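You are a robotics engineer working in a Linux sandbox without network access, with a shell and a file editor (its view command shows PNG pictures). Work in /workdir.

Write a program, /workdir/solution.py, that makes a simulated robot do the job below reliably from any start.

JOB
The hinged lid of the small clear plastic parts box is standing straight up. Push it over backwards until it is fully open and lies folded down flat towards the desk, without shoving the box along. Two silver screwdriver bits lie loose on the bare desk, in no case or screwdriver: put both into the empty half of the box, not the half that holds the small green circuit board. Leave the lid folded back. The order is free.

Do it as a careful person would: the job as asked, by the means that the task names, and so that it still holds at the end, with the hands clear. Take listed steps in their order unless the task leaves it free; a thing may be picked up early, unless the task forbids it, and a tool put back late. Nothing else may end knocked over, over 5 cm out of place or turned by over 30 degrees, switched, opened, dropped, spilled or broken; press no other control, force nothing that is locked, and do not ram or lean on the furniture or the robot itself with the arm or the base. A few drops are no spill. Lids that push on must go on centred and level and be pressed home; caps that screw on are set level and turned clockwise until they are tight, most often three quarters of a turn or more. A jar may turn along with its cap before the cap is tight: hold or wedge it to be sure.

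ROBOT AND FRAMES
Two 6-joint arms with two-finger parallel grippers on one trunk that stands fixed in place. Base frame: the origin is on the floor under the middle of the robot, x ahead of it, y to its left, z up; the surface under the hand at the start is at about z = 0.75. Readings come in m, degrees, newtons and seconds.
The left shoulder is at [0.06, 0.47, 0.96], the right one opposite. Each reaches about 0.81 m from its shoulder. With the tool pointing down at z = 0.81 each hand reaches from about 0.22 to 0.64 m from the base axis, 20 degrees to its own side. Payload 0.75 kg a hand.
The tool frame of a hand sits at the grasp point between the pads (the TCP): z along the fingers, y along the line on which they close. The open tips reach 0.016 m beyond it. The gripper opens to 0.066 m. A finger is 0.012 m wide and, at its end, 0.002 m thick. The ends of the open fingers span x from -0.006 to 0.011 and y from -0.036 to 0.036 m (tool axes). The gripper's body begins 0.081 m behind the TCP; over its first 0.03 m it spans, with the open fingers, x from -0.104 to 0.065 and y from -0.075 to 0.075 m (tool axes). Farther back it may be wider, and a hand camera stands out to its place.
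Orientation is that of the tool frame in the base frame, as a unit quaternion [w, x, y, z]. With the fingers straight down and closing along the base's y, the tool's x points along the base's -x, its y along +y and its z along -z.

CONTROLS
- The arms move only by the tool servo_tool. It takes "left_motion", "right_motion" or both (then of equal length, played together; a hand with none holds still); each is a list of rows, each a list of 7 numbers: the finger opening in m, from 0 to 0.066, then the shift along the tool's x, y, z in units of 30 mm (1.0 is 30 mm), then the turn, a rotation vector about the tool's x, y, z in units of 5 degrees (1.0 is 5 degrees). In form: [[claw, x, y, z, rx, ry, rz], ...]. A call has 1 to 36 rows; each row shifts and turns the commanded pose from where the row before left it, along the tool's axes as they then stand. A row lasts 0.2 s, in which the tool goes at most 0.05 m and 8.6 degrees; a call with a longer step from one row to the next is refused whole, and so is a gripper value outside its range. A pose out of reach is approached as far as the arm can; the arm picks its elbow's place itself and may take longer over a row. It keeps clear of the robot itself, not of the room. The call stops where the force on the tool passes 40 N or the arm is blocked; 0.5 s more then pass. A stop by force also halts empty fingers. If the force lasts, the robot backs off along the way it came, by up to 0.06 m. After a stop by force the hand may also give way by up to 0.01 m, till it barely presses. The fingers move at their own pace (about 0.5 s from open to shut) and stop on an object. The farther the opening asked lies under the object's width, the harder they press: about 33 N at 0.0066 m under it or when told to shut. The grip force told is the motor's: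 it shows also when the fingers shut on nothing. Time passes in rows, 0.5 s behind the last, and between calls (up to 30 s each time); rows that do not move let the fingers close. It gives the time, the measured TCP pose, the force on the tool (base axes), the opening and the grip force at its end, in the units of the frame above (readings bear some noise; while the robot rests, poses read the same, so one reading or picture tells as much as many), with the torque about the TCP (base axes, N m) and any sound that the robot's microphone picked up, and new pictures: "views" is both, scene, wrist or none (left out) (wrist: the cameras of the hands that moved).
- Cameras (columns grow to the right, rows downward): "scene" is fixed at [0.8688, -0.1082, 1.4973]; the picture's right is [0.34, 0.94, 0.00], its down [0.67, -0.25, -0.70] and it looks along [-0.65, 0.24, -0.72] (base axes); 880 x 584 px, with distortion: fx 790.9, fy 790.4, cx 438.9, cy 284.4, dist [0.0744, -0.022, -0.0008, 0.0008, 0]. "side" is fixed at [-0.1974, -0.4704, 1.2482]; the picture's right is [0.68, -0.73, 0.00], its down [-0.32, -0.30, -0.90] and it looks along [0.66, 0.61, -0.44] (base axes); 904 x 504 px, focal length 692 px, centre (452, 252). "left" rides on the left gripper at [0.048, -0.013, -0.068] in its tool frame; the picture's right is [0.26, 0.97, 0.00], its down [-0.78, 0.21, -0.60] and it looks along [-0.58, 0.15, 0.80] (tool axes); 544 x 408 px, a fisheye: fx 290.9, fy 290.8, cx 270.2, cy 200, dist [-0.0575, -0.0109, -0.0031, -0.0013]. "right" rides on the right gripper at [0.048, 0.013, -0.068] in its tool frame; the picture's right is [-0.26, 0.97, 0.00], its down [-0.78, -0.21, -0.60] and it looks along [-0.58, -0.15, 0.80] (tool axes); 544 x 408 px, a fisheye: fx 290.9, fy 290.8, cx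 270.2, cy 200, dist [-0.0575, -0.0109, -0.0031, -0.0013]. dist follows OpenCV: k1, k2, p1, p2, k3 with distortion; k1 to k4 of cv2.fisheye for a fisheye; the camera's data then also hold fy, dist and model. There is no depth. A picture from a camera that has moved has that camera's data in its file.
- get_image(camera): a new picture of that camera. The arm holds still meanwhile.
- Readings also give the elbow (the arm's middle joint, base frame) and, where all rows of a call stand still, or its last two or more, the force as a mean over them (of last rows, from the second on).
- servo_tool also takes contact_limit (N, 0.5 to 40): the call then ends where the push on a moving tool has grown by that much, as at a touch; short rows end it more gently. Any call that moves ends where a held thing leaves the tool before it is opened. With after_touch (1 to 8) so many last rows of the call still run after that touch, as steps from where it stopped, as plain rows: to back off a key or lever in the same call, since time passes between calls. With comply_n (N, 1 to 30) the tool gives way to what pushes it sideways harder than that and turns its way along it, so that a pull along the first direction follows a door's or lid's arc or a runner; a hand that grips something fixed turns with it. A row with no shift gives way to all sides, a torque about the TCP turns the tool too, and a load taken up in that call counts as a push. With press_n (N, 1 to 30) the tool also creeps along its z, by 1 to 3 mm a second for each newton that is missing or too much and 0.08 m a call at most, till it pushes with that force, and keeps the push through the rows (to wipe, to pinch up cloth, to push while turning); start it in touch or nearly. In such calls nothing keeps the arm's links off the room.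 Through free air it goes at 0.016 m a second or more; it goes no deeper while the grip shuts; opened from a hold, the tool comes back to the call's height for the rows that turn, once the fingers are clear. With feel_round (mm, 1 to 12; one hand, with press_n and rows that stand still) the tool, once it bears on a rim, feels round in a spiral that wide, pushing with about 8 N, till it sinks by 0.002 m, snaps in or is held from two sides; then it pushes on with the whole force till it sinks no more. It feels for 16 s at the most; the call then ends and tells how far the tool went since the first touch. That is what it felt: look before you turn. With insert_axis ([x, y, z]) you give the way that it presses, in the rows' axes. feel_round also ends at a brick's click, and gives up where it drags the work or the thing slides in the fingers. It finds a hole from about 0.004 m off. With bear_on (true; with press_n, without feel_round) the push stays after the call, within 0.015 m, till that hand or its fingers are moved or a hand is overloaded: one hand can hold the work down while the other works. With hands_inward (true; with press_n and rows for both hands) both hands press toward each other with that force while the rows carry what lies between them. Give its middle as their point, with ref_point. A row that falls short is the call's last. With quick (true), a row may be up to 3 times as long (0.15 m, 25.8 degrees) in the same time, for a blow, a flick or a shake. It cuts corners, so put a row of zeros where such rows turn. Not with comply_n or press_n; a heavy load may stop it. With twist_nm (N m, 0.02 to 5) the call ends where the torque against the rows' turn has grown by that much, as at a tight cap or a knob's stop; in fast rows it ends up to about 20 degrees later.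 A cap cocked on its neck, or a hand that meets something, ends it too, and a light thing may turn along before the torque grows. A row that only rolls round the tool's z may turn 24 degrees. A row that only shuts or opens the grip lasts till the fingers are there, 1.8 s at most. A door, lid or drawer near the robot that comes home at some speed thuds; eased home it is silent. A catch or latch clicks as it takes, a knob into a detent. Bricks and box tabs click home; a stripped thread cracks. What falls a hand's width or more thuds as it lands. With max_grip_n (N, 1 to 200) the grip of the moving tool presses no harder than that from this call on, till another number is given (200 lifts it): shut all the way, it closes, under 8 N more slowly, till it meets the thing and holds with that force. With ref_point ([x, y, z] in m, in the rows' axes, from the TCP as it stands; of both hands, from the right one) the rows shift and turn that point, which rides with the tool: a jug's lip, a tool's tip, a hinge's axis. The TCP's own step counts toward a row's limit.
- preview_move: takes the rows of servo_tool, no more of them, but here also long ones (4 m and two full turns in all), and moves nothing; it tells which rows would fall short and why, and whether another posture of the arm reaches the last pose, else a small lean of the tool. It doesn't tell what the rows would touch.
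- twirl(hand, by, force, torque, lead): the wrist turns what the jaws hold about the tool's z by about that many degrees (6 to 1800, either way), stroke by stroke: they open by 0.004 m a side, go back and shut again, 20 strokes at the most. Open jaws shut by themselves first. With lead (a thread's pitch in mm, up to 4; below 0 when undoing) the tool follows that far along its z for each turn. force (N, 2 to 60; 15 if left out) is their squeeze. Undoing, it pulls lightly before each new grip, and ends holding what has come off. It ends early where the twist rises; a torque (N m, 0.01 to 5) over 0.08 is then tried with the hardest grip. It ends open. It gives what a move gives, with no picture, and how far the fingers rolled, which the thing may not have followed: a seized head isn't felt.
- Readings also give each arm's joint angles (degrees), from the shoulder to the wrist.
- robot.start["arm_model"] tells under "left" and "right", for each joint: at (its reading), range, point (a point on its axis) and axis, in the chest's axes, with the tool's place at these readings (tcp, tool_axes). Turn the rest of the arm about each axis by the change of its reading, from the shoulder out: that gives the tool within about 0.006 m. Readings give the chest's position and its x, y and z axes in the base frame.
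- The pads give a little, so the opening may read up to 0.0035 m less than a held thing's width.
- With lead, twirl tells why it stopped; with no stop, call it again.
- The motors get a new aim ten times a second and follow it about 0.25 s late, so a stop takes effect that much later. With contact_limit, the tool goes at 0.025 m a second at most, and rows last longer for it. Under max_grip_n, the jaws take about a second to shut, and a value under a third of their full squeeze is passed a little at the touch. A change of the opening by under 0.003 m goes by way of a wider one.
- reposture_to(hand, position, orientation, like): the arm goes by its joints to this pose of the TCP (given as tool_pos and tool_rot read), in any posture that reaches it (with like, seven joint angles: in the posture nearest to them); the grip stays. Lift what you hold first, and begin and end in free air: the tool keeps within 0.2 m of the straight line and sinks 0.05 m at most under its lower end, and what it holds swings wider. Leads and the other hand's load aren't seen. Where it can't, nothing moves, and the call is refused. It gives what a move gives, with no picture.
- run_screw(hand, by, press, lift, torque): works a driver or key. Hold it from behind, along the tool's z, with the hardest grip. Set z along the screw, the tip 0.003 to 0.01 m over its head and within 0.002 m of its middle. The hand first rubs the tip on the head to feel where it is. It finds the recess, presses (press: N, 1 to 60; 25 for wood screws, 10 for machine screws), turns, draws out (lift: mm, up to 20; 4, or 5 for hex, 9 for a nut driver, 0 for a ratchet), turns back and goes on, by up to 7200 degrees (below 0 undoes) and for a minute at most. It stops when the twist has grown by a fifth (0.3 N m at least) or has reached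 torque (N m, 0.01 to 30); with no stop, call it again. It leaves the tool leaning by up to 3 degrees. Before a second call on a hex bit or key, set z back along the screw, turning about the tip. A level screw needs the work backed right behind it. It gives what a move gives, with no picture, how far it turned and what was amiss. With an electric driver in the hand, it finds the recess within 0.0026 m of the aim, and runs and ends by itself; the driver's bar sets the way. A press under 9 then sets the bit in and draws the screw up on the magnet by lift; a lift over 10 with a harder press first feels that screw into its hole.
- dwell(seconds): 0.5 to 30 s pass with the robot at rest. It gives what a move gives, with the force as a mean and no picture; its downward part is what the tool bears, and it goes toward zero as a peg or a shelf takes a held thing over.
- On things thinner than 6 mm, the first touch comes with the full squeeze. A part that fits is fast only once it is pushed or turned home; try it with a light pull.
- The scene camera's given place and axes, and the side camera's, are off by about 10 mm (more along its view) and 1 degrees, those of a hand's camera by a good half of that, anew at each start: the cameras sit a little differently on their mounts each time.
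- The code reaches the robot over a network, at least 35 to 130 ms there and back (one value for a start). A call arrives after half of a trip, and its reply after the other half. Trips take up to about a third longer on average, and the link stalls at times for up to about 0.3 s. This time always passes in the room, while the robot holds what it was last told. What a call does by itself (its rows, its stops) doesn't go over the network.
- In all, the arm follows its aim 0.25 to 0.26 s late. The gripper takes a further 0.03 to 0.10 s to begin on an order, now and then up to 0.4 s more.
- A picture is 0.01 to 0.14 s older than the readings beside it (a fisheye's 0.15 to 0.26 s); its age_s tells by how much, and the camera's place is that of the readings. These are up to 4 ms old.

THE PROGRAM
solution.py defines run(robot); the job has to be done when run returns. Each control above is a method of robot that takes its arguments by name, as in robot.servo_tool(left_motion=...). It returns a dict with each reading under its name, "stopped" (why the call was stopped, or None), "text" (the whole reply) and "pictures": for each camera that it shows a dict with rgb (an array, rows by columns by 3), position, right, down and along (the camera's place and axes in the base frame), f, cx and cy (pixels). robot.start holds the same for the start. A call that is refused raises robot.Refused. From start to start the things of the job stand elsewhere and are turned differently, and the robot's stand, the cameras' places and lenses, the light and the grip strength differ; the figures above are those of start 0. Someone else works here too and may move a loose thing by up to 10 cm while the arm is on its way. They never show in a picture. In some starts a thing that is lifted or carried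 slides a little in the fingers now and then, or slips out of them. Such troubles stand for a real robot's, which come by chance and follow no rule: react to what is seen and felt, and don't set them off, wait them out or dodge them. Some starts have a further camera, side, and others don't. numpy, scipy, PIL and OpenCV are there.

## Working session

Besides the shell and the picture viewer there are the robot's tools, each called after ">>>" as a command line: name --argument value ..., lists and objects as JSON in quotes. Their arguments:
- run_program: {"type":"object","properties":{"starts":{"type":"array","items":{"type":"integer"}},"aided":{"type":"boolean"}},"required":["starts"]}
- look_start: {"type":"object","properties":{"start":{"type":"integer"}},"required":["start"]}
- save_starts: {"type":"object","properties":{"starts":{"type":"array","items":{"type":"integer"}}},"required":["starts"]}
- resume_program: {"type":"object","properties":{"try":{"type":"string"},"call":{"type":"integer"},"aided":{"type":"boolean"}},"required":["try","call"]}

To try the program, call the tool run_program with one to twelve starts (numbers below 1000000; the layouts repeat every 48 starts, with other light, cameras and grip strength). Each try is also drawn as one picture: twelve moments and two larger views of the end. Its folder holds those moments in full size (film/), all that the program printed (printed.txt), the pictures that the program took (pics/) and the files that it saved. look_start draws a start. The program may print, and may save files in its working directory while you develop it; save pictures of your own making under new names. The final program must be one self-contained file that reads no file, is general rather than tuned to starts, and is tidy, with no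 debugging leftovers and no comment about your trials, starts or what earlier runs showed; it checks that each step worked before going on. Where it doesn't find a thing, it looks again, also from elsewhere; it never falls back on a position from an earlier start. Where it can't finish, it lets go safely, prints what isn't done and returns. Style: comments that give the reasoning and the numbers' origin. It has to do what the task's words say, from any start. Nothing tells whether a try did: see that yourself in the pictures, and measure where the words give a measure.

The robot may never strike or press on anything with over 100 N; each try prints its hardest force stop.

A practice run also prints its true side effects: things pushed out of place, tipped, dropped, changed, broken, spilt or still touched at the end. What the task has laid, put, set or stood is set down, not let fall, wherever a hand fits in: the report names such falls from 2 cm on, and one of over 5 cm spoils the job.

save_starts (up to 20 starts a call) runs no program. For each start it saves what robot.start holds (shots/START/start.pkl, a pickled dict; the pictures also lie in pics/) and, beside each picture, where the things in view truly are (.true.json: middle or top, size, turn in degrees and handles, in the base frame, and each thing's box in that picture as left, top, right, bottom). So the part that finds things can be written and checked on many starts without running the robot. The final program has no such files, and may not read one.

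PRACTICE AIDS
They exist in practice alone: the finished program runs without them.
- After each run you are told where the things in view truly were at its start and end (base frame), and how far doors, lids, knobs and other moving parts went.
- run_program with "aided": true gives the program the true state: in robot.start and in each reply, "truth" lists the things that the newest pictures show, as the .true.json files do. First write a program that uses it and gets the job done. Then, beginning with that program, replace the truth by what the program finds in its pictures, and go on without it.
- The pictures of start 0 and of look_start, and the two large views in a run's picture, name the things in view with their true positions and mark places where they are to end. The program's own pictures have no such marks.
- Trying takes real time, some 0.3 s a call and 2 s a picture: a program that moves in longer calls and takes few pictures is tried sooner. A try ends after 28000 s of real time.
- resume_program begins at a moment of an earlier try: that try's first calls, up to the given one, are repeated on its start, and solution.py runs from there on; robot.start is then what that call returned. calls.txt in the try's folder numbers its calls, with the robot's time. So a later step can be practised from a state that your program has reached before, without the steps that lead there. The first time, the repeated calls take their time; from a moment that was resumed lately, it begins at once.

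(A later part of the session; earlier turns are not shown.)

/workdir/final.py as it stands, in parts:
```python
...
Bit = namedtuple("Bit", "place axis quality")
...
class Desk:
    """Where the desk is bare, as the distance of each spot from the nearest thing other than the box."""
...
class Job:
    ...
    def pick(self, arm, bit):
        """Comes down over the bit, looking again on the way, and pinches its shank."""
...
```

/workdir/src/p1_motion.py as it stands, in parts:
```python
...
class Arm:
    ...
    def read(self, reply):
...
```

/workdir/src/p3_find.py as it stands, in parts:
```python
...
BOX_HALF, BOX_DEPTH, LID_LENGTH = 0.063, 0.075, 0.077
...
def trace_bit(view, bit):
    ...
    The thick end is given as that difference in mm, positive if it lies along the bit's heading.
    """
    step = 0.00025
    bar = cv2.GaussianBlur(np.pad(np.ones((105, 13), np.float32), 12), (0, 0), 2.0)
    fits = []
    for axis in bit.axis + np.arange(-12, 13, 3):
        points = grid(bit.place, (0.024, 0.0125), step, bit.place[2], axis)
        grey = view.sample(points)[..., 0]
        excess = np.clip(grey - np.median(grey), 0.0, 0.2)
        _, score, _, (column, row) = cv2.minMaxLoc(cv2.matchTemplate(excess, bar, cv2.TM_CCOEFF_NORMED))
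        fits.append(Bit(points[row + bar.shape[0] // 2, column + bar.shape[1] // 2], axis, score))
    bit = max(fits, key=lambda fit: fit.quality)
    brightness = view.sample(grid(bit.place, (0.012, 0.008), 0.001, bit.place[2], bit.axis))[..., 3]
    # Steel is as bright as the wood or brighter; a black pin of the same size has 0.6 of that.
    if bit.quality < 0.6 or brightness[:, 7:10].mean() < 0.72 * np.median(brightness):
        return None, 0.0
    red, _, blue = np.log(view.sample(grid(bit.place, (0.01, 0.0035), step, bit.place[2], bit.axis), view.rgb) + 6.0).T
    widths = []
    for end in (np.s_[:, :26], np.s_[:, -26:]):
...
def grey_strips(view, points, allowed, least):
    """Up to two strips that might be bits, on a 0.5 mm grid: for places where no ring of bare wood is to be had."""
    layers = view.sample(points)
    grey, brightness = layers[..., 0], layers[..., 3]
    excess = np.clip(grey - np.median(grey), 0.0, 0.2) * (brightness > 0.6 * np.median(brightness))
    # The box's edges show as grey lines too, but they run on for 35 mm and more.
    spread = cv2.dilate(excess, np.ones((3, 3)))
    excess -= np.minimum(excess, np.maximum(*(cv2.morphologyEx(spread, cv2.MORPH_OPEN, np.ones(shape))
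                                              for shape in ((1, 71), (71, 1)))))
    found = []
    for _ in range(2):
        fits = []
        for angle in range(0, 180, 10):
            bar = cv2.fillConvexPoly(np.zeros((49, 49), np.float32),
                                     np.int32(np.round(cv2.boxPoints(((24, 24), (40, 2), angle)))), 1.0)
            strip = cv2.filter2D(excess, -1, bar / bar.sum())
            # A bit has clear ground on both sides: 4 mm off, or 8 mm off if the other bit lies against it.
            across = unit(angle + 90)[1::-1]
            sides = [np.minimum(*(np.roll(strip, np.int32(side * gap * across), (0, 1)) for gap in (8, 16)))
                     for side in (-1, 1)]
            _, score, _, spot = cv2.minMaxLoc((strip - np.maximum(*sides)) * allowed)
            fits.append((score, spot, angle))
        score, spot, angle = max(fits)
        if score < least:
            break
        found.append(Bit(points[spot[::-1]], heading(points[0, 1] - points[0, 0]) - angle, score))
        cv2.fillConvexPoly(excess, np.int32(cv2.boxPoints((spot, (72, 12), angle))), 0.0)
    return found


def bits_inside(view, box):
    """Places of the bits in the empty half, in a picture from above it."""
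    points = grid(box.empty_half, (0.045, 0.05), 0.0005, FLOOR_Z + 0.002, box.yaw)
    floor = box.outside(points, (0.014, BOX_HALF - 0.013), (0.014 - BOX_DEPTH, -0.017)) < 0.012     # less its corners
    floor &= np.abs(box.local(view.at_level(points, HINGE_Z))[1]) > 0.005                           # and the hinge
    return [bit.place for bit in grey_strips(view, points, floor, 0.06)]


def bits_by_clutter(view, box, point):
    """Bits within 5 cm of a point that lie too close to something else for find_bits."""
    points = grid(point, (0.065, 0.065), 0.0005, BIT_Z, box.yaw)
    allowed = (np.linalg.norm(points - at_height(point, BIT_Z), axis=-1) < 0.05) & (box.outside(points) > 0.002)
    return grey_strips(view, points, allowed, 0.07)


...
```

View /workdir/tmp/a.png

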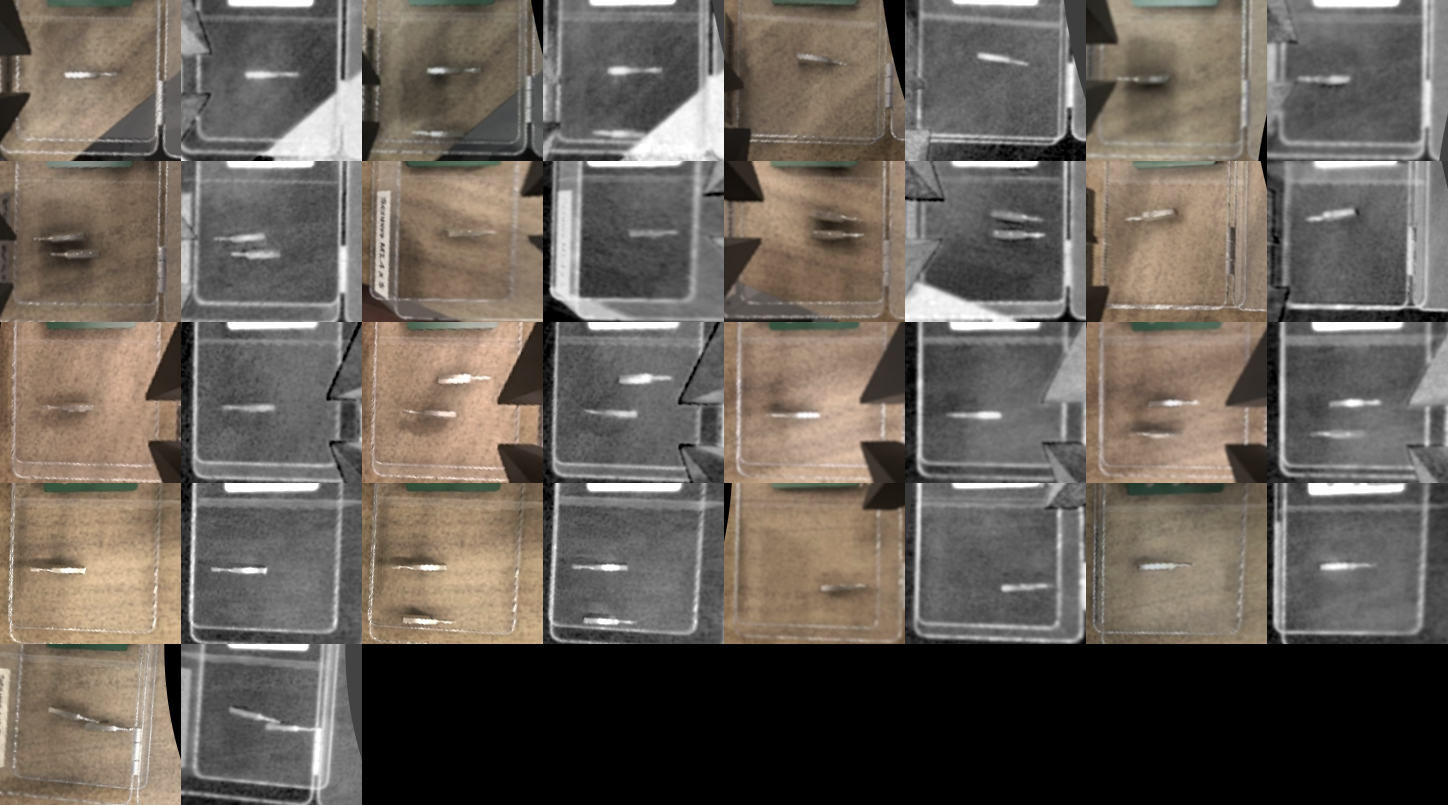

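```bash
cd /workdir && python - <<'E'
def sub(f,a,b,n=1):
    s=open(f).read(); assert s.count(a)>=1,(f,a); open(f,'w').write(s.replace(a,b) if n==0 else s.replace(a,b,n))
f='src/p3_find.py'
sub(f,'''    excess = np.clip(grey - np.median(grey), 0.0, 0.2) * (brightness > 0.6 * np.median(brightness))
''','''    excess = np.clip(grey - np.median(grey), 0.0, 0.2)
    allowed = allowed & (cv2.erode(brightness, np.ones((5, 5))) > 0.45 * np.median(brightness))     # not a black lead
''')
sub(f,'(0.014 - BOX_DEPTH, -0.017)) < 0.012','(0.014 - BOX_DEPTH, -0.02)) < 0.012')
E
cd tmp && python b7.py ../runs/016* ../runs/014*
```

```text
016_start100 63 True 0.157 [ 27. -40.] 90 0.033 [ 28. -73.] 10 | true [([28.0, -35.0], 1)]
016_start100 70 True 0.137 [ 25. -40.] 90 0.085 [ 56. -48.] 90 | true [([26.0, -34.0], 1), ([58.0, -42.0], 0)]
016_start104 42 True 0.163 [ 19. -37.] 80 0.039 [  3. -16.] 90 | true [([20.0, -31.0], 175)]
016_start105 66 True 0.124 [ 29. -53.] 90 0.022 [ 12. -73.] 110 | true [([30.0, -52.0], 1)]
016_start105 73 True 0.132 [ 37. -47.] 90 0.133 [ 28. -52.] 90 | true [([28.0, -52.0], 5), ([37.0, -43.0], 1)]
016_start106 55 True 0.109 [ 62. -60.] 70 0.072 [ 26. -29.] 90 | true [([26.0, -26.0], 2)]
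016_start106 65 True 0.095 [ 27. -24.] 90 0.074 [ 18. -28.] 80 | true [([27.0, -26.0], 0), ([17.0, -26.0], 173)]
016_start107 90 True 0.161 [ 17. -51.] 100 0.050 [ 40. -13.] 170 | true [([18.0, -49.0], 9)]
016_start126 31 True 0.115 [ 33. -47.] 90 0.028 [46. -8.] 160 | true [([33.0, -47.0], 2)]
016_start126 45 True 0.159 [ 18. -30.] 90 0.122 [ 35. -46.] 90 | true [([36.0, -47.0], 178), ([18.0, -30.0], 4)]
016_start134 31 True 0.138 [ 37. -45.] 90 0.019 [ 59. -13.] 50 | true [([37.0, -47.0], 1)]
016_start134 43 True 0.157 [ 30. -37.] 90 0.083 [ 46. -46.] 90 | true [([45.0, -47.0], 1), ([30.0, -38.0], 2)]
014_start29 29 True 0.151 [ 33. -50.] 90 0.026 [50. -8.] 10 | true [([31.0, -51.0], 1)]
014_start29 41 True 0.149 [ 32. -52.] 90 0.136 [ 60. -50.] 90 | true [([30.0, -51.0], 2), ([57.0, -45.0], 0)]
014_start37 56 True 0.128 [ 42. -24.] 90 0.030 [  3. -16.] 140 | true [([42.0, -19.0], 5)]
014_start7 29 True 0.155 [ 31. -46.] 90 0.025 [ 35. -48.] 90 | true [([28.0, -41.0], 3)]
014_start7 37 True 0.115 [ 27. -45.] 80 0.068 [ 46. -16.] 0 | true [([27.0, -40.0], 171), ([32.0, -20.0], 2)]
```

```bash
cd /workdir && sed -i 's/box.outside(points, (0.014, BOX_HALF - 0.013), (0.014 - BOX_DEPTH, -0.02)) < 0.012 /box.outside(points, (0.02, BOX_HALF - 0.02), (0.02 - BOX_DEPTH, -0.026)) < 0.018  /' src/p3_find.py && grep -n "floor = box" src/p3_find.py
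python build.py dev && python -c "
import ast;ast.parse(open('final.py').read())" && python -m pyflakes final.py
```

```text
192:    floor = box.outside(points, (0.02, BOX_HALF - 0.02), (0.02 - BOX_DEPTH, -0.026)) < 0.018      # less its corners
python3.13: No module named pyflakes
```

>>> run_program --starts '[149,152,155,146,127,132,136,139]' --aided true

```text
start 149: the program ran to its end; ended at 254 s after 176 calls; force stops 0; side effects: none; picture: runs/017_start149/film.png
truly, at the start (base frame, m): clear parts box lid middle [0.419, -0.082, 0.811], turned to 94.8 degrees (shut 0.0, open 170.0); 1.8 mm flat bit middle [0.349, -0.177, 0.752], turned -60.0 degrees; clear parts box top [0.388, -0.042, 0.752], turned -178.0 degrees; 1.8 mm cross bit middle [0.556, 0.254, 0.752], turned 174.0 degrees; tool roll pocket flap middle [0.377, 0.091, 0.758], turned to -0.0 degrees (shut 150.0, open 0.0); rear right second propeller blade middle [0.313, 0.214, 0.8], turned to -0.0 degrees (shut 0.0, open 360.0); pry tool middle [0.411, 0.162, 0.771], turned -90.0 degrees; front right second propeller blade middle [0.446, 0.232, 0.821], turned to -0.0 degrees (shut 0.0, open 360.0); clear parts box middle [0.418, -0.041, 0.761], turned -178.0 degrees; small bit case middle [0.458, 0.12, 0.757], turned -61.0 degrees; rear right first propeller blade middle [0.339, 0.248, 0.8], turned to 0.0 degrees (shut 0.0, open 360.0); 3.2 mm hex bit middle [0.493, 0.104, 0.765], turned -61.0 degrees; rear right motor middle [0.312, 0.247, 0.794], turned to 0.0 degrees (shut 0.0, open 360.0); battery door middle [0.341, 0.207, 0.76], turned to -0.0 degrees (shut 75.0, open 0.0); spare motor board middle [0.449, -0.041, 0.755], turned -88.0 degrees; 2.7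 mm hex bit middle [0.489, 0.132, 0.765], turned -61.0 degrees
truly, at the end (base frame, m): clear parts box lid middle [0.42, -0.118, 0.78], turned to 170.0 degrees (shut 0.0, open 170.0); 1.8 mm flat bit middle [0.392, -0.036, 0.754], turned -179.0 degrees; clear parts box top [0.388, -0.043, 0.752], turned -179.0 degrees; 1.8 mm cross bit middle [0.385, -0.048, 0.754], turned -179.0 degrees; front left second propeller blade middle [0.409, 0.409, 0.821], turned to 0.0 degrees (shut 0.0, open 360.0); front left first propeller blade middle [0.41, 0.419, 0.819], turned to 0.0 degrees (shut 0.0, open 360.0); rear left first propeller blade middle [0.303, 0.402, 0.799], turned to 0.0 degrees (shut 0.0, open 360.0); chipped propeller blade middle [0.283, 0.398, 0.8], turned to -0.0 degrees (shut 0.0, open 360.0); camera drone middle [0.387, 0.344, 0.789], turned -87.0 degrees; front left motor middle [0.421, 0.438, 0.814], turned to -0.0 degrees (shut 0.0, open 360.0); rear left motor middle [0.292, 0.427, 0.793], turned to 0.0 degrees (shut 0.0, open 360.0); rear left drone arm middle [0.307, 0.409, 0.784], turned to 0.0 degrees (shut 0.0, open 100.0); soldering station middle [0.385, -0.3, 0.796], turned 90.0 degrees; front left drone arm middle [0.417, 0.424, 0.8], turned to 0.0 degrees (shut 0.0, open 100.0); rear right first propeller blade middle [0.339, 0.248, 0.8], turned to 0.0 degrees (shut 0.0, open 360.0); 6 mm nut driver bit middle [0.3, 0.357, 0.767], turned -89.0 degrees
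truly, parts that move: clear parts box lid turns from 0 (shut) to 170 (open) degrees: 94.8 at the start, 94.8 to 170 on the way, 170 at the end; tool roll pocket flap turns from 150 (shut) to 0 (open) degrees: -0 at the start, -0 to -0 on the way, -0 at the end; rear right second propeller blade turns from 0 (shut) to 360 (open) degrees: -0 at the start, -0 to -0 on the way, -0 at the end; front right second propeller blade turns from 0 (shut) to 360 (open) degrees: -0 at the start, -0 to -0 on the way, -0 at the end; rear right first propeller blade turns from 0 (shut) to 360 (open) degrees: 0 at the start, 0 to 0 on the way, 0 at the end; rear right motor turns from 0 (shut) to 360 (open) degrees: 0 at the start, 0 to 0 on the way, 0 at the end; battery door turns from 75 (shut) to 0 (open) degrees: -0 at the start, -0 to -0 on the way, -0 at the end; soldering station power button slides from 0 (shut) to 2 (open) mm: -0 at the start, -0 to -0 on the way, -0 at the end
Done: the lid lies flat and both bits are in the box.

start 152: the program ran to its end; ended at 270 s after 200 calls; force stops 0; side effects: none; picture: runs/017_start152/film.png
truly, at the start (base frame, m): clear parts box lid middle [0.414, -0.13, 0.811], turned to 94.8 degrees (shut 0.0, open 170.0); 1.8 mm flat bit middle [0.399, -0.227, 0.752], turned -60.0 degrees; clear parts box top [0.413, -0.079, 0.752], turned 145.0 degrees; 1.8 mm cross bit middle [0.606, 0.204, 0.752], turned 174.0 degrees; rear right second propeller blade middle [0.363, 0.164, 0.8], turned to -0.0 degrees (shut 0.0, open 360.0); rear right first propeller blade middle [0.389, 0.198, 0.8], turned to 0.0 degrees (shut 0.0, open 360.0); rear right motor middle [0.362, 0.197, 0.794], turned to 0.0 degrees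 (shut 0.0, open 360.0); tool roll pocket flap middle [0.427, 0.041, 0.758], turned to -0.0 degrees (shut 150.0, open 0.0); front right second propeller blade middle [0.496, 0.182, 0.821], turned to -0.0 degrees (shut 0.0, open 360.0); pry tool middle [0.461, 0.112, 0.771], turned -90.0 degrees; battery door middle [0.391, 0.157, 0.76], turned to -0.0 degrees (shut 75.0, open 0.0); soldering station middle [0.435, -0.35, 0.796], turned 90.0 degrees; rear right drone arm middle [0.373, 0.219, 0.785], turned to 0.0 degrees (shut 0.0, open 100.0); front right motor middle [0.488, 0.212, 0.815], turned to 0.0 degrees (shut 0.0, open 360.0); drone top cover middle [0.46, 0.163, 0.766], turned 97.0 degrees; front right first propeller blade middle [0.513, 0.22, 0.821], turned to -0.0 degrees (shut 0.0, open 360.0)
truly, at the end (base frame, m): clear parts box lid middle [0.391, -0.157, 0.78], turned to 170.0 degrees (shut 0.0, open 170.0); 1.8 mm flat bit middle [0.397, -0.074, 0.754], turned 152.0 degrees; clear parts box top [0.409, -0.077, 0.752], turned 145.0 degrees; 1.8 mm cross bit middle [0.419, -0.081, 0.754], turned 147.0 degrees; chipped propeller blade middle [0.333, 0.348, 0.8], turned to -0.0 degrees (shut 0.0, open 360.0); rear left first propeller blade middle [0.352, 0.352, 0.799], turned to 0.0 degrees (shut 0.0, open 360.0); rear left motor middle [0.342, 0.377, 0.793], turned to 0.0 degrees (shut 0.0, open 360.0); rear left drone arm middle [0.357, 0.359, 0.784], turned to 0.0 degrees (shut 0.0, open 100.0); front left second propeller blade middle [0.459, 0.36, 0.821], turned to 0.0 degrees (shut 0.0, open 360.0); front left first propeller blade middle [0.46, 0.369, 0.819], turned to 0.0 degrees (shut 0.0, open 360.0); 4.8 mm nut driver bit middle [0.352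, 0.325, 0.767], turned -89.0 degrees; 5 mm nut driver bit middle [0.351, 0.316, 0.767], turned -89.0 degrees; 6 mm nut driver bit middle [0.35, 0.307, 0.767], turned -89.0 degrees; soldering station middle [0.435, -0.35, 0.796], turned 90.0 degrees; 5.5 mm nut driver bit middle [0.351, 0.298, 0.767], turned -89.0 degrees; front left motor middle [0.471, 0.388, 0.814], turned to -0.0 degrees (shut 0.0, open 360.0)
truly, parts that move: clear parts box lid turns from 0 (shut) to 170 (open) degrees: 94.8 at the start, 94.8 to 170 on the way, 170 at the end; rear right second propeller blade turns from 0 (shut) to 360 (open) degrees: -0 at the start, -0 to -0 on the way, -0 at the end; rear right first propeller blade turns from 0 (shut) to 360 (open) degrees: 0 at the start, 0 to 0 on the way, 0 at the end; rear right motor turns from 0 (shut) to 360 (open) degrees: 0 at the start, 0 to 0 on the way, 0 at the end; tool roll pocket flap turns from 150 (shut) to 0 (open) degrees: -0 at the start, -0 to -0 on the way, -0 at the end; front right second propeller blade turns from 0 (shut) to 360 (open) degrees: -0 at the start, -0 to -0 on the way, -0 at the end; battery door turns from 75 (shut) to 0 (open) degrees: -0 at the start, -0 to -0 on the way, -0 at the end; rear right drone arm turns from 0 (shut) to 100 (open) degrees: 0 at the start, 0 to 0 on the way, 0 at the end
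Done: the lid lies flat and both bits are in the box.

start 155: the program ran to its end; ended at 330 s after 229 calls; force stops 0; side effects: none; picture: runs/017_start155/film.png
truly, at the start (base frame, m): clear parts box lid middle [0.401, -0.084, 0.811], turned to 94.8 degrees (shut 0.0, open 170.0); 1.8 mm flat bit middle [0.399, -0.177, 0.752], turned -60.0 degrees; clear parts box top [0.431, -0.043, 0.752], turned 108.0 degrees; 1.8 mm cross bit middle [0.606, 0.254, 0.752], turned 174.0 degrees; soldering station middle [0.435, -0.3, 0.796], turned 90.0 degrees; spare motor board middle [0.448, -0.102, 0.755], turned -162.0 degrees; temperature dial middle [0.503, -0.28, 0.775], turned to -0.0 degrees (shut -60.0, open 60.0); clear parts box middle [0.44, -0.072, 0.761], turned 108.0 degrees; soldering station power button middle [0.495, -0.331, 0.783], slid to -0.0 (shut 0.0, open 0.002); rear right second propeller blade middle [0.363, 0.214, 0.8], turned to -0.0 degrees (shut 0.0, open 360.0); rear right motor middle [0.362, 0.247, 0.794], turned to 0.0 degrees (shut 0.0, open 360.0); soldering iron stand middle [0.621, -0.222, 0.777], turned -90.0 degrees; rear right first propeller blade middle [0.389, 0.248, 0.8], turned to 0.0 degrees (shut 0.0, open 360.0); soldering iron middle [0.628, -0.223, 0.787], turned -90.0 degrees; tool roll pocket flap middle [0.427, 0.091, 0.758], turned to -0.0 degrees (shut 150.0, open 0.0); soldering station cord middle [0.453, -0.44, 0.762]
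truly, at the end (base frame, m): clear parts box lid middle [0.367, -0.095, 0.78], turned to 170.0 degrees (shut 0.0, open 170.0); 1.8 mm flat bit middle [0.441, -0.042, 0.754], turned -68.0 degrees; clear parts box top [0.43, -0.043, 0.752], turned 108.0 degrees; 1.8 mm cross bit middle [0.439, -0.05, 0.754], turned 108.0 degrees; chipped propeller blade middle [0.333, 0.398, 0.8], turned to -0.0 degrees (shut 0.0, open 360.0); rear left first propeller blade middle [0.353, 0.402, 0.799], turned to 0.0 degrees (shut 0.0, open 360.0); rear left motor middle [0.342, 0.427, 0.793], turned to 0.0 degrees (shut 0.0, open 360.0); rear left drone arm middle [0.357, 0.409, 0.784], turned to 0.0 degrees (shut 0.0, open 100.0); front left second propeller blade middle [0.459, 0.409, 0.821], turned to 0.0 degrees (shut 0.0, open 360.0); 6 mm nut driver bit middle [0.35, 0.357, 0.767], turned -89.0 degrees; 5.5 mm nut driver bit middle [0.351, 0.348, 0.767], turned -89.0 degrees; 5 mm nut driver bit middle [0.351, 0.366, 0.767], turned -89.0 degrees; front left first propeller blade middle [0.46, 0.419, 0.819], turned to 0.0 degrees (shut 0.0, open 360.0); 4.8 mm nut driver bit middle [0.352, 0.375, 0.767], turned -89.0 degrees; 4.5 mm nut driver bit middle [0.35, 0.34, 0.767], turned -89.0 degrees; 3.5 mm nut driver bit middle [0.35, 0.331, 0.767], turned -89.0 degrees
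truly, parts that move: clear parts box lid turns from 0 (shut) to 170 (open) degrees: 94.8 at the start, 61.1 to 170 on the way, 170 at the end; temperature dial turns from -60 (shut) to 60 (open) degrees: -0 at the start, -0 to -0 on the way, -0 at the end; soldering station power button slides from 0 (shut) to 2 (open) mm: -0 at the start, -0 to -0 on the way, -0 at the end; rear right second propeller blade turns from 0 (shut) to 360 (open) degrees: -0 at the start, -0 to -0 on the way, -0 at the end; rear right motor turns from 0 (shut) to 360 (open) degrees: 0 at the start, 0 to 0 on the way, 0 at the end; rear right first propeller blade turns from 0 (shut) to 360 (open) degrees: 0 at the start, 0 to 0 on the way, 0 at the end; tool roll pocket flap turns from 150 (shut) to 0 (open) degrees: -0 at the start, -0 to -0 on the way, -0 at the end; battery door turns from 75 (shut) to 0 (open) degrees: -0 at the start, -0 to -0 on the way, -0 at the end
Done: the lid lies flat and both bits are in the box.

start 146: the program ran to its end; ended at 324 s after 224 calls; force stops 0; side effects: none; picture: runs/017_start146/film.png
truly, at the start (base frame, m): clear parts box lid middle [0.348, -0.087, 0.811], turned to 94.8 degrees (shut 0.0, open 170.0); 1.8 mm flat bit middle [0.299, -0.177, 0.752], turned -60.0 degrees; clear parts box top [0.304, -0.06, 0.752], turned -158.0 degrees; 1.8 mm cross bit middle [0.506, 0.254, 0.752], turned 174.0 degrees; soldering station middle [0.335, -0.3, 0.796], turned 90.0 degrees; temperature dial middle [0.403, -0.28, 0.775], turned to -0.0 degrees (shut -60.0, open 60.0); front right second propeller blade middle [0.396, 0.232, 0.821], turned to -0.0 degrees (shut 0.0, open 360.0); tool roll pocket flap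 middle [0.327, 0.091, 0.758], turned to -0.0 degrees (shut 150.0, open 0.0); pry tool middle [0.361, 0.162, 0.771], turned -90.0 degrees; soldering station power button middle [0.395, -0.331, 0.783], slid to -0.0 (shut 0.0, open 0.002); rear right second propeller blade middle [0.263, 0.214, 0.8], turned to -0.0 degrees (shut 0.0, open 360.0); small bit case middle [0.408, 0.12, 0.757], turned -61.0 degrees; 3.2 mm hex bit middle [0.443, 0.104, 0.765], turned -61.0 degrees; front right motor middle [0.388, 0.262, 0.815], turned to 0.0 degrees (shut 0.0, open 360.0); 3.1 mm star bit middle [0.442, 0.126, 0.765], turned -61.0 degrees; 3.2 mm star bit middle [0.445, 0.12, 0.765], turned -61.0 degrees
truly, at the end (base frame, m): clear parts box lid middle [0.361, -0.12, 0.78], turned to 170.0 degrees (shut 0.0, open 170.0); 1.8 mm flat bit middle [0.303, -0.068, 0.754], turned 24.0 degrees; clear parts box top [0.305, -0.06, 0.752], turned -158.0 degrees; 1.8 mm cross bit middle [0.301, -0.075, 0.754], turned 25.0 degrees; front left second propeller blade middle [0.359, 0.409, 0.821], turned to 0.0 degrees (shut 0.0, open 360.0); front left first propeller blade middle [0.36, 0.419, 0.819], turned to 0.0 degrees (shut 0.0, open 360.0); front left motor middle [0.371, 0.438, 0.814], turned to -0.0 degrees (shut 0.0, open 360.0); front left drone arm middle [0.367, 0.424, 0.8], turned to 0.0 degrees (shut 0.0, open 100.0); camera drone middle [0.337, 0.344, 0.789], turned -87.0 degrees; soldering station middle [0.335, -0.3, 0.796], turned 90.0 degrees; front right first propeller blade middle [0.413, 0.27, 0.821], turned to -0.0 degrees (shut 0.0, open 360.0); front right motor middle [0.388, 0.262, 0.815], turned to 0.0 degrees (shut 0.0, open 360.0); drone camera middle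 [0.401, 0.354, 0.791], turned to 0.0 degrees (shut 0.0, open -85.0); rear left first propeller blade middle [0.253, 0.402, 0.799], turned to 0.0 degrees (shut 0.0, open 360.0); front right drone arm middle [0.382, 0.276, 0.801], turned to 0.0 degrees (shut 0.0, open 100.0); soldering station plug middle [0.372, -0.51, 0.835], turned 180.0 degrees
truly, parts that move: clear parts box lid turns from 0 (shut) to 170 (open) degrees: 94.8 at the start, 61.5 to 170 on the way, 170 at the end; temperature dial turns from -60 (shut) to 60 (open) degrees: -0 at the start, -0 to -0 on the way, -0 at the end; front right second propeller blade turns from 0 (shut) to 360 (open) degrees: -0 at the start, -0 to -0 on the way, -0 at the end; tool roll pocket flap turns from 150 (shut) to 0 (open) degrees: -0 at the start, -0 to -0 on the way, -0 at the end; soldering station power button slides from 0 (shut) to 2 (open) mm: -0 at the start, -0 to -0 on the way, -0 at the end; rear right second propeller blade turns from 0 (shut) to 360 (open) degrees: -0 at the start, -0 to -0 on the way, -0 at the end; front right motor turns from 0 (shut) to 360 (open) degrees: 0 at the start, 0 to 0 on the way, 0 at the end; rear right first propeller blade turns from 0 (shut) to 360 (open) degrees: 0 at the start, 0 to 0 on the way, 0 at the end
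Done: the lid lies flat and both bits are in the box.

start 127: the program ran to its end; ended at 286 s after 202 calls; force stops 0; side effects: none; picture: runs/017_start127/film.png
truly, at the start (base frame, m): clear parts box lid middle [0.344, -0.038, 0.811], turned to 95.1 degrees (shut 0.0, open 170.0); 1.8 mm flat bit middle [0.349, -0.127, 0.752], turned -60.0 degrees; clear parts box top [0.327, 0.01, 0.752], turned 164.0 degrees; 1.8 mm cross bit middle [0.556, 0.304, 0.752], turned 174.0 degrees; soldering station middle [0.385, -0.25, 0.796], turned 90.0 degrees; temperature dial middle [0.453, -0.23, 0.775], turned to -0.0 degrees (shut -60.0, open 60.0); soldering station power button middle [0.445, -0.281, 0.783], slid to -0.0 (shut 0.0, open 0.002); tool roll pocket flap middle [0.377, 0.141, 0.758], turned to -0.0 degrees (shut 150.0, open 0.0); spare motor board middle [0.385, -0.009, 0.755], turned -105.0 degrees; rear right second propeller blade middle [0.313, 0.264, 0.8], turned to -0.0 degrees (shut 0.0, open 360.0); clear parts box middle [0.356, 0.001, 0.761], turned 164.0 degrees; pry tool middle [0.411, 0.212, 0.771], turned -90.0 degrees; soldering iron stand middle [0.571, -0.172, 0.777], turned -90.0 degrees; soldering iron middle [0.578, -0.173, 0.787], turned -90.0 degrees; front right second propeller blade middle [0.446, 0.282, 0.821], turned to -0.0 degrees (shut 0.0, open 360.0); small bit case middle [0.458, 0.17, 0.757], turned -61.0 degrees
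truly, at the end (base frame, m): clear parts box lid middle [0.338, -0.073, 0.78], turned to 170.0 degrees (shut 0.0, open 170.0); 1.8 mm flat bit middle [0.334, 0.019, 0.754], turned 163.0 degrees; clear parts box top [0.331, 0.008, 0.752], turned 164.0 degrees; 1.8 mm cross bit middle [0.318, 0.008, 0.754], turned -16.0 degrees; soldering station plug middle [0.422, -0.46, 0.835], turned 180.0 degrees; rear right first propeller blade middle [0.339, 0.298, 0.8], turned to 0.0 degrees (shut 0.0, open 360.0); rear right motor middle [0.312, 0.297, 0.794], turned to 0.0 degrees (shut 0.0, open 360.0); rear right drone arm middle [0.323, 0.319, 0.785], turned to 0.0 degrees (shut 0.0, open 100.0); front right motor middle [0.438, 0.312, 0.815], turned to 0.0 degrees (shut 0.0, open 360.0); front left second propeller blade middle [0.409, 0.459, 0.821], turned to 0.0 degrees (shut 0.0, open 360.0); camera drone middle [0.387, 0.394, 0.789], turned -87.0 degrees; rear right second propeller blade middle [0.313, 0.264, 0.8], turned to -0.0 degrees (shut 0.0, open 360.0); rear left first propeller blade middle [0.303, 0.452, 0.799], turned to 0.0 degrees (shut 0.0, open 360.0); chipped propeller blade middle [0.283, 0.448, 0.8], turned to -0.0 degrees (shut 0.0, open 360.0); front right drone arm middle [0.432, 0.326, 0.801], turned to 0.0 degrees (shut 0.0, open 100.0); front right first propeller blade middle [0.463, 0.32, 0.821], turned to -0.0 degrees (shut 0.0, open 360.0)
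truly, parts that move: clear parts box lid turns from 0 (shut) to 170 (open) degrees: 95.1 at the start, 95.1 to 170 on the way, 170 at the end; temperature dial turns from -60 (shut) to 60 (open) degrees: -0 at the start, -0 to -0 on the way, -0 at the end; soldering station power button slides from 0 (shut) to 2 (open) mm: -0 at the start, -0 to -0 on the way, -0 at the end; tool roll pocket flap turns from 150 (shut) to 0 (open) degrees: -0 at the start, -0 to -0 on the way, -0 at the end; rear right second propeller blade turns from 0 (shut) to 360 (open) degrees: -0 at the start, -0 to -0 on the way, -0 at the end; front right second propeller blade turns from 0 (shut) to 360 (open) degrees: -0 at the start, -0 to -0 on the way, -0 at the end; rear right motor turns from 0 (shut) to 360 (open) degrees: 0 at the start, 0 to 0 on the way, 0 at the end; rear right first propeller blade turns from 0 (shut) to 360 (open) degrees: 0 at the start, 0 to 0 on the way, 0 at the end
Done: the lid lies flat and both bits are in the box.

start 132: the program ran to its end; ended at 235 s after 177 calls; force stops 0; side effects: none; picture: runs/017_start132/film.png
truly, at the start (base frame, m): clear parts box lid middle [0.428, -0.144, 0.811], turned to 94.8 degrees (shut 0.0, open 170.0); 1.8 mm flat bit middle [0.399, -0.227, 0.752], turned -60.0 degrees; clear parts box top [0.424, -0.093, 0.752], turned 149.0 degrees; 1.8 mm cross bit middle [0.606, 0.204, 0.752], turned 174.0 degrees; rear right second propeller blade middle [0.363, 0.164, 0.8], turned to -0.0 degrees (shut 0.0, open 360.0); front right second propeller blade middle [0.496, 0.182, 0.821], turned to -0.0 degrees (shut 0.0, open 360.0); rear right first propeller blade middle [0.389, 0.198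, 0.8], turned to 0.0 degrees (shut 0.0, open 360.0); pry tool middle [0.461, 0.112, 0.771], turned -90.0 degrees; tool roll pocket flap middle [0.427, 0.041, 0.758], turned to -0.0 degrees (shut 150.0, open 0.0); rear right motor middle [0.362, 0.197, 0.794], turned to 0.0 degrees (shut 0.0, open 360.0); front right motor middle [0.488, 0.212, 0.815], turned to 0.0 degrees (shut 0.0, open 360.0); battery door middle [0.391, 0.157, 0.76], turned to -0.0 degrees (shut 75.0, open 0.0); drone top cover middle [0.461, 0.163, 0.766], turned 97.0 degrees; front right first propeller blade middle [0.513, 0.22, 0.821], turned to -0.0 degrees (shut 0.0, open 360.0); rear right drone arm middle [0.373, 0.219, 0.785], turned to 0.0 degrees (shut 0.0, open 100.0); front right drone arm middle [0.482, 0.226, 0.801], turned to 0.0 degrees (shut 0.0, open 100.0)
truly, at the end (base frame, m): clear parts box lid middle [0.408, -0.173, 0.78], turned to 170.0 degrees (shut 0.0, open 170.0); 1.8 mm flat bit middle [0.414, -0.094, 0.754], turned 150.0 degrees; clear parts box top [0.421, -0.092, 0.752], turned 149.0 degrees; 1.8 mm cross bit middle [0.418, -0.106, 0.754], turned -32.0 degrees; chipped propeller blade middle [0.333, 0.348, 0.8], turned to -0.0 degrees (shut 0.0, open 360.0); rear left first propeller blade middle [0.353, 0.352, 0.799], turned to 0.0 degrees (shut 0.0, open 360.0); rear left motor middle [0.342, 0.377, 0.793], turned to 0.0 degrees (shut 0.0, open 360.0); rear left drone arm middle [0.357, 0.359, 0.784], turned to 0.0 degrees (shut 0.0, open 100.0); front left second propeller blade middle [0.459, 0.359, 0.821], turned to 0.0 degrees (shut 0.0, open 360.0); front left first propeller blade middle [0.46, 0.369, 0.819], turned to 0.0 degrees (shut 0.0, open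 360.0); soldering station middle [0.435, -0.35, 0.796], turned 90.0 degrees; front left motor middle [0.471, 0.388, 0.814], turned to -0.0 degrees (shut 0.0, open 360.0); 4.8 mm nut driver bit middle [0.352, 0.325, 0.767], turned -89.0 degrees; 5 mm nut driver bit middle [0.351, 0.316, 0.767], turned -89.0 degrees; 6 mm nut driver bit middle [0.35, 0.307, 0.767], turned -89.0 degrees; 5.5 mm nut driver bit middle [0.351, 0.298, 0.767], turned -89.0 degrees
truly, parts that move: clear parts box lid turns from 0 (shut) to 170 (open) degrees: 94.8 at the start, 94.8 to 170 on the way, 170 at the end; rear right second propeller blade turns from 0 (shut) to 360 (open) degrees: -0 at the start, -0 to -0 on the way, -0 at the end; front right second propeller blade turns from 0 (shut) to 360 (open) degrees: -0 at the start, -0 to -0 on the way, -0 at the end; rear right first propeller blade turns from 0 (shut) to 360 (open) degrees: 0 at the start, 0 to 0 on the way, 0 at the end; tool roll pocket flap turns from 150 (shut) to 0 (open) degrees: -0 at the start, -0 to -0 on the way, -0 at the end; rear right motor turns from 0 (shut) to 360 (open) degrees: 0 at the start, 0 to 0 on the way, 0 at the end; front right motor turns from 0 (shut) to 360 (open) degrees: 0 at the start, 0 to 0 on the way, 0 at the end; battery door turns from 75 (shut) to 0 (open) degrees: -0 at the start, -0 to -0 on the way, -0 at the end
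Done: the lid lies flat and both bits are in the box.

start 136: the program ran to its end; ended at 368 s after 237 calls; force stops 0; side effects: none; picture: runs/017_start136/film.png
truly, at the start (base frame, m): clear parts box lid middle [0.319, -0.076, 0.811], turned to 94.8 degrees (shut 0.0, open 170.0); 1.8 mm flat bit middle [0.299, -0.127, 0.752], turned -60.0 degrees; clear parts box top [0.309, -0.026, 0.752], turned 155.0 degrees; 1.8 mm cross bit middle [0.506, 0.304, 0.752], turned 174.0 degrees; soldering station middle [0.335, -0.25, 0.796], turned 90.0 degrees; temperature dial middle [0.403, -0.23, 0.775], turned to -0.0 degrees (shut -60.0, open 60.0); soldering station power button middle [0.395, -0.281, 0.783], slid to -0.0 (shut 0.0, open 0.002); clear parts box middle [0.336, -0.038, 0.761], turned 155.0 degrees; spare motor board middle [0.364, -0.053, 0.755], turned -115.0 degrees; rear right second propeller blade middle [0.263, 0.264, 0.8], turned to -0.0 degrees (shut 0.0, open 360.0); tool roll pocket flap middle [0.327, 0.141, 0.758], turned to -0.0 degrees (shut 150.0, open 0.0); pry tool middle [0.361, 0.212, 0.771], turned -90.0 degrees; front right second propeller blade middle [0.396, 0.282, 0.821], turned to -0.0 degrees (shut 0.0, open 360.0); rear right first propeller blade middle [0.289, 0.298, 0.8], turned to 0.0 degrees (shut 0.0, open 360.0); rear right motor middle [0.262, 0.297, 0.794], turned to 0.0 degrees (shut 0.0, open 360.0); soldering iron middle [0.528, -0.173, 0.787], turned -90.0 degrees
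truly, at the end (base frame, m): clear parts box lid middle [0.303, -0.107, 0.78], turned to 170.0 degrees (shut 0.0, open 170.0); 1.8 mm flat bit middle [0.318, -0.038, 0.754], turned -51.0 degrees; clear parts box top [0.307, -0.025, 0.752], turned 155.0 degrees; 1.8 mm cross bit middle [0.303, -0.016, 0.754], turned 158.0 degrees; soldering station plug middle [0.372, -0.46, 0.835], turned 180.0 degrees; front right motor middle [0.388, 0.312, 0.815], turned to 0.0 degrees (shut 0.0, open 360.0); front right first propeller blade middle [0.413, 0.32, 0.821], turned to -0.0 degrees (shut 0.0, open 360.0); front right second propeller blade middle [0.396, 0.282, 0.821], turned to -0.0 degrees (shut 0.0, open 360.0); front right drone arm middle [0.382, 0.326, 0.801], turned to 0.0 degrees (shut 0.0, open 100.0); front left second propeller blade middle [0.359, 0.459, 0.821], turned to 0.0 degrees (shut 0.0, open 360.0); rear right first propeller blade middle [0.289, 0.298, 0.8], turned to 0.0 degrees (shut 0.0, open 360.0); front left first propeller blade middle [0.36, 0.469, 0.819], turned to 0.0 degrees (shut 0.0, open 360.0); camera drone middle [0.337, 0.394, 0.789], turned -87.0 degrees; drone camera middle [0.401, 0.404, 0.791], turned to 0.0 degrees (shut 0.0, open -85.0); rear right motor middle [0.262, 0.297, 0.794], turned to 0.0 degrees (shut 0.0, open 360.0); rear right drone arm middle [0.273, 0.319, 0.785], turned to 0.0 degrees (shut 0.0, open 100.0)
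truly, parts that move: clear parts box lid turns from 0 (shut) to 170 (open) degrees: 94.8 at the start, 59 to 170 on the way, 170 at the end; temperature dial turns from -60 (shut) to 60 (open) degrees: -0 at the start, -0 to -0 on the way, -0 at the end; soldering station power button slides from 0 (shut) to 2 (open) mm: -0 at the start, -0 to -0 on the way, -0 at the end; rear right second propeller blade turns from 0 (shut) to 360 (open) degrees: -0 at the start, -0 to -0 on the way, -0 at the end; tool roll pocket flap turns from 150 (shut) to 0 (open) degrees: -0 at the start, -0 to -0 on the way, -0 at the end; front right second propeller blade turns from 0 (shut) to 360 (open) degrees: -0 at the start, -0 to -0 on the way, -0 at the end; rear right first propeller blade turns from 0 (shut) to 360 (open) degrees: 0 at the start, 0 to 0 on the way, 0 at the end; rear right motor turns from 0 (shut) to 360 (open) degrees: 0 at the start, 0 to 0 on the way, 0 at the end
Setback: the fingers missed the bit.
Done: the lid lies flat and both bits are in the box.

start 139: the program ran to its end; ended at 437 s after 307 calls; force stops 0; side effects: none; picture: runs/017_start139/film.png
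truly, at the start (base frame, m): clear parts box lid middle [0.332, -0.099, 0.811], turned to 95.0 degrees (shut 0.0, open 170.0); 1.8 mm flat bit middle [0.349, -0.177, 0.752], turned -60.0 degrees; clear parts box top [0.315, -0.051, 0.752], turned 164.0 degrees; 1.8 mm cross bit middle [0.556, 0.254, 0.752], turned 174.0 degrees; soldering station middle [0.385, -0.3, 0.796], turned 90.0 degrees; soldering station power button middle [0.445, -0.331, 0.783], slid to -0.0 (shut 0.0, open 0.002); temperature dial middle [0.453, -0.28, 0.775], turned to -0.0 degrees (shut -60.0, open 60.0); rear right second propeller blade middle [0.313, 0.214, 0.8], turned to -0.0 degrees (shut 0.0, open 360.0); soldering station plug middle [0.422, -0.51, 0.835], turned -180.0 degrees; tool roll pocket flap middle [0.377, 0.091, 0.758], turned to -0.0 degrees (shut 150.0, open 0.0); rear right first propeller blade middle [0.339, 0.248, 0.8], turned to 0.0 degrees (shut 0.0, open 360.0); rear right motor middle [0.312, 0.247, 0.794], turned to 0.0 degrees (shut 0.0, open 360.0); soldering iron middle [0.578, -0.223, 0.787], turned -90.0 degrees; brass wool pot middle [0.562, -0.34, 0.767], turned -90.0 degrees; fume fan plug middle [0.518, -0.51, 0.835], turned 180.0 degrees; pry tool middle [0.411, 0.162, 0.771], turned -90.0 degrees
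truly, at the end (base frame, m): clear parts box lid middle [0.329, -0.134, 0.78], turned to 170.0 degrees (shut 0.0, open 170.0); 1.8 mm flat bit middle [0.311, -0.041, 0.754], turned 160.0 degrees; clear parts box top [0.321, -0.053, 0.752], turned 164.0 degrees; 1.8 mm cross bit middle [0.328, -0.053, 0.754], turned -14.0 degrees; front left second propeller blade middle [0.409, 0.41, 0.821], turned to 0.0 degrees (shut 0.0, open 360.0); rear left first propeller blade middle [0.302, 0.402, 0.799], turned to 0.0 degrees (shut 0.0, open 360.0); front left first propeller blade middle [0.41, 0.419, 0.819], turned to 0.0 degrees (shut 0.0, open 360.0); chipped propeller blade middle [0.283, 0.398, 0.8], turned to -0.0 degrees (shut 0.0, open 360.0); soldering station middle [0.385, -0.3, 0.796], turned 90.0 degrees; camera drone middle [0.387, 0.345, 0.789], turned -87.0 degrees; rear left motor middle [0.292, 0.427, 0.793], turned to 0.0 degrees (shut 0.0, open 360.0); rear left drone arm middle [0.307, 0.409, 0.784], turned to 0.0 degrees (shut 0.0, open 100.0); front left motor middle [0.421, 0.438, 0.814], turned to -0.0 degrees (shut 0.0, open 360.0); front left drone arm middle [0.417, 0.424, 0.8], turned to 0.0 degrees (shut 0.0, open 100.0); rear right first propeller blade middle [0.339, 0.248, 0.8], turned to 0.0 degrees (shut 0.0, open 360.0); 6 mm nut driver bit middle [0.3, 0.357, 0.767], turned -89.0 degrees
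truly, parts that move: clear parts box lid turns from 0 (shut) to 170 (open) degrees: 95 at the start, 62.8 to 170 on the way, 170 at the end; soldering station power button slides from 0 (shut) to 2 (open) mm: -0 at the start, -0 to -0 on the way, -0 at the end; temperature dial turns from -60 (shut) to 60 (open) degrees: -0 at the start, -0 to -0 on the way, -0 at the end; rear right second propeller blade turns from 0 (shut) to 360 (open) degrees: -0 at the start, -0 to -0 on the way, -0 at the end; tool roll pocket flap turns from 150 (shut) to 0 (open) degrees: -0 at the start, -0 to -0 on the way, -0 at the end; rear right first propeller blade turns from 0 (shut) to 360 (open) degrees: 0 at the start, 0 to 0 on the way, 0 at the end; rear right motor turns from 0 (shut) to 360 (open) degrees: 0 at the start, 0 to 0 on the way, 0 at the end; rear right drone arm turns from 0 (shut) to 100 (open) degrees: 0 at the start, 0 to 0 on the way, 0 at the end
Done: the lid lies flat and both bits are in the box.
```

```bash
cd /workdir && cp final.py tmp/solution_v3a.py && ls runs/017_start136 && cat > tmp/brief.py <<'E'
import sys,re
for d in sys.argv[1:]:
    out=[]
    for l in open(d+'/dev.txt'):
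        m=re.match(r'\s*([\d.]+)\s+(.*)',l)
        if not m: continue
        t,x=m.groups()
        if x.startswith('<inspect'): out.append('L'+re.search(r'lid ([\d]+)',x)[1])
        elif x.startswith('<survey'): out.append('SURVEY%d'%x.count('Bit('))
        elif x.startswith('<inside'): out.append('in%d'%(x.count('[')-1))
        elif x.startswith('!'): out.append('!'+x[2:70])
        elif x.startswith('way low False'): out.append('HIGH')
        elif x.startswith('< plan_grasp'): c=re.search(r' c([\d.]+)\)',x);last=c and c[1]
        elif re.match(r'> (fold_lid|tip_lid|raise_lid|lay_aside|put_in_box|straddle|fetch)',x):
            n=x.split()[1];out.append({'straddle':'pick(%s)'%(last if n=='straddle' else '')}.get(n,n.split('_')[0])+(x.split()[2][0].upper() if n not in('fetch',) else ''))
    print(d.split('/')[-1],' '.join(out))
E
python tmp/brief.py runs/017*; grep -B32 -A3 '! pick' runs/017_start136/dev.txt | cut -c1-170
```

```text
calls.txt
dev.txt
film
film.png
pics
pics.pkl
printed.txt
solution.py
017_start127 SURVEY4 L92 pick(17.6)R layR L92 L94 foldR L160 L160 foldR L166 fetch pick(1.6)R putR in1 fetch pick(7.0)L putL in2
017_start132 SURVEY3 L86 pick(8.9)R layR L82 L92 foldR L170 fetch pick(2.8)R putR in1 fetch fetch pick(32.0)L putL in2
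017_start136 SURVEY3 L94 L94 tipR L56 pick(12.3)R !pick Trouble('the fingers missed the bit') L60 pick(22.7)R layR L60 L58 raiseR L98 L98 foldR L168 fetch pick(3.8)L putL in1 fetch pick(5.0)L putL in2
017_start139 SURVEY2 L94 L94 tipR L60 pick(8.4)R layR L58 L60 raiseR L98 L96 foldR L162 L156 foldR L164 L162 foldR L158 L162 foldR L160 L168 foldR fetch pick(0.0)R putR in1 fetch pick(4.8)L putL in2
017_start146 SURVEY2 L94 L94 tipR L62 pick(8.5)R layR L62 L62 raiseR L98 L98 foldR L170 fetch pick(2.6)R putR in1 fetch pick(4.5)L putL in2
017_start149 SURVEY4 L94 pick(10.4)R layR L94 L94 foldR L170 fetch pick(6.2)R putR in1 fetch fetch pick(4.7)L putL in2
017_start152 SURVEY2 L94 pick(13.3)R layR L98 L94 foldR L170 fetch pick(1.6)R putR in1 fetch pick(22.1)L putL in2
017_start155 SURVEY2 L94 L94 tipR L60 pick(10.6)R layR L60 L62 raiseR L96 L98 foldR L168 fetch pick(1.6)R putR in1 fetch pick(14.4)L putL in2
  86.1     < plan_grasp None
  86.1    < in_lids_way True
  86.1   < bit_behind_lid Bit([0.3012 -0.1274] ax-152 q0.18)
  86.1   < plan_grasp Pose([0.3012 -0.1274 0.7500] yaw-152 lean[ 0. -0.] c12.3)
  86.1   < plan_grasp Pose([0.3012 -0.1274 0.7500] yaw-152 lean[ 0. -0.] c14.2)
  86.1   > pick  right Bit([0.3012 -0.1274] ax-152 q0.18)
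  86.1    < plan_grasp Pose([0.3012 -0.1274 0.7500] yaw-152 lean[ 0. -0.] c12.3)
  94.7    . r [0.3073 -0.1259 0.8852] w0.0299 g0 [10.5, 15.3, -1.4]  
  96.5    . r [0.3018 -0.1250 0.8857] w0.0299 g0 [10.6, 13.9, -0.9]  
  98.6    . r [0.2991 -0.1258 0.8262] w0.0299 g0 [1.5, 3.1, 5.6]  
  98.6    > bits_near  right [0.3012 -0.1274 0.7520] 0.025
  98.6     pic 28 lid 59.0 [0.32, -0.073, 0.773] 155.0 f [0.299, -0.127, 0.752] c [0.506, 0.304, 0.752]
  98.6    < bits_near [Bit([0.3011 -0.1275] ax-152 q0.17)]
 100.6    . r [0.3014 -0.1293 0.7946] w0.0299 g0 [0.6, 2.5, 6.2]  
 100.6    pic 29 lid 59.0 [0.32, -0.073, 0.773] 155.0 f [0.299, -0.127, 0.752] c [0.506, 0.304, 0.752]
 100.6    < trace_bit [Bit([0.3002 -0.1274] ax-152 q0.91), -1.028]
 102.2    . r [0.2994 -0.1261 0.7734] w0.0299 g0 [2.7, 1.8, 5.5]  
 102.2    pic 30 lid 59.0 [0.32, -0.073, 0.773] 155.0 f [0.299, -0.127, 0.752] c [0.506, 0.304, 0.752]
 102.2    < trace_bit [Bit([0.2991 -0.1286] ax-152 q0.93), -0.881]
 102.2    > straddle  right Bit([0.2991 -0.1286] ax-152 q0.93) Pose([0.3012 -0.1274 0.7500] yaw-152 lean[ 0. -0.] c12.3) -0.004
 104.8     . r [0.3044 -0.1271 0.7558] w0.0200 g0 [-6.8, -10.6, 5.3]  
 104.8     > lower right 0.742
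 105.9      . r [0.3048 -0.1267 0.7541] w0.0200 g0 [-6.5, -9.4, 5.8]  
 106.9      . r [0.3052 -0.1264 0.7541] w0.0200 g0 [-6.0, -7.7, 9.0]  
 106.9     pic 31 lid 59.0 [0.32, -0.073, 0.773] 155.0 f [0.299, -0.127, 0.752] c [0.506, 0.304, 0.752]
 106.9     < trace_bit [Bit([0.3016 -0.1278] ax-152 q0.90), -0.675]
 108.4    . r [0.3062 -0.1263 0.7540] w0.0081 g0 [-3.8, -5.2, 8.9]  
 108.4    > lower right 0.752
 109.4     . r [0.3066 -0.1261 0.7540] w0.0081 g0 [-5.2, -8.5, 11.7]  
 110.5     . r [0.3068 -0.1258 0.7540] w0.0081 g0 [-5.4, -5.9, 16.4]  
 112.1    . r [0.3086 -0.1233 0.7556] w0.0024 g1 [-5.5, -8.0, 13.3]  
 113.4    . r [0.3081 -0.1233 0.7548] w0.0121 g0 [-4.3, -5.4, 12.2]  
 113.4   ! pick Trouble('the fingers missed the bit')
 113.4  > open_lid 
 113.4   > inspect  right
 116.6    . r [0.3073 -0.1260 0.8824] w0.0121 g0 [-1.1, -2.3, -9.1]  
```

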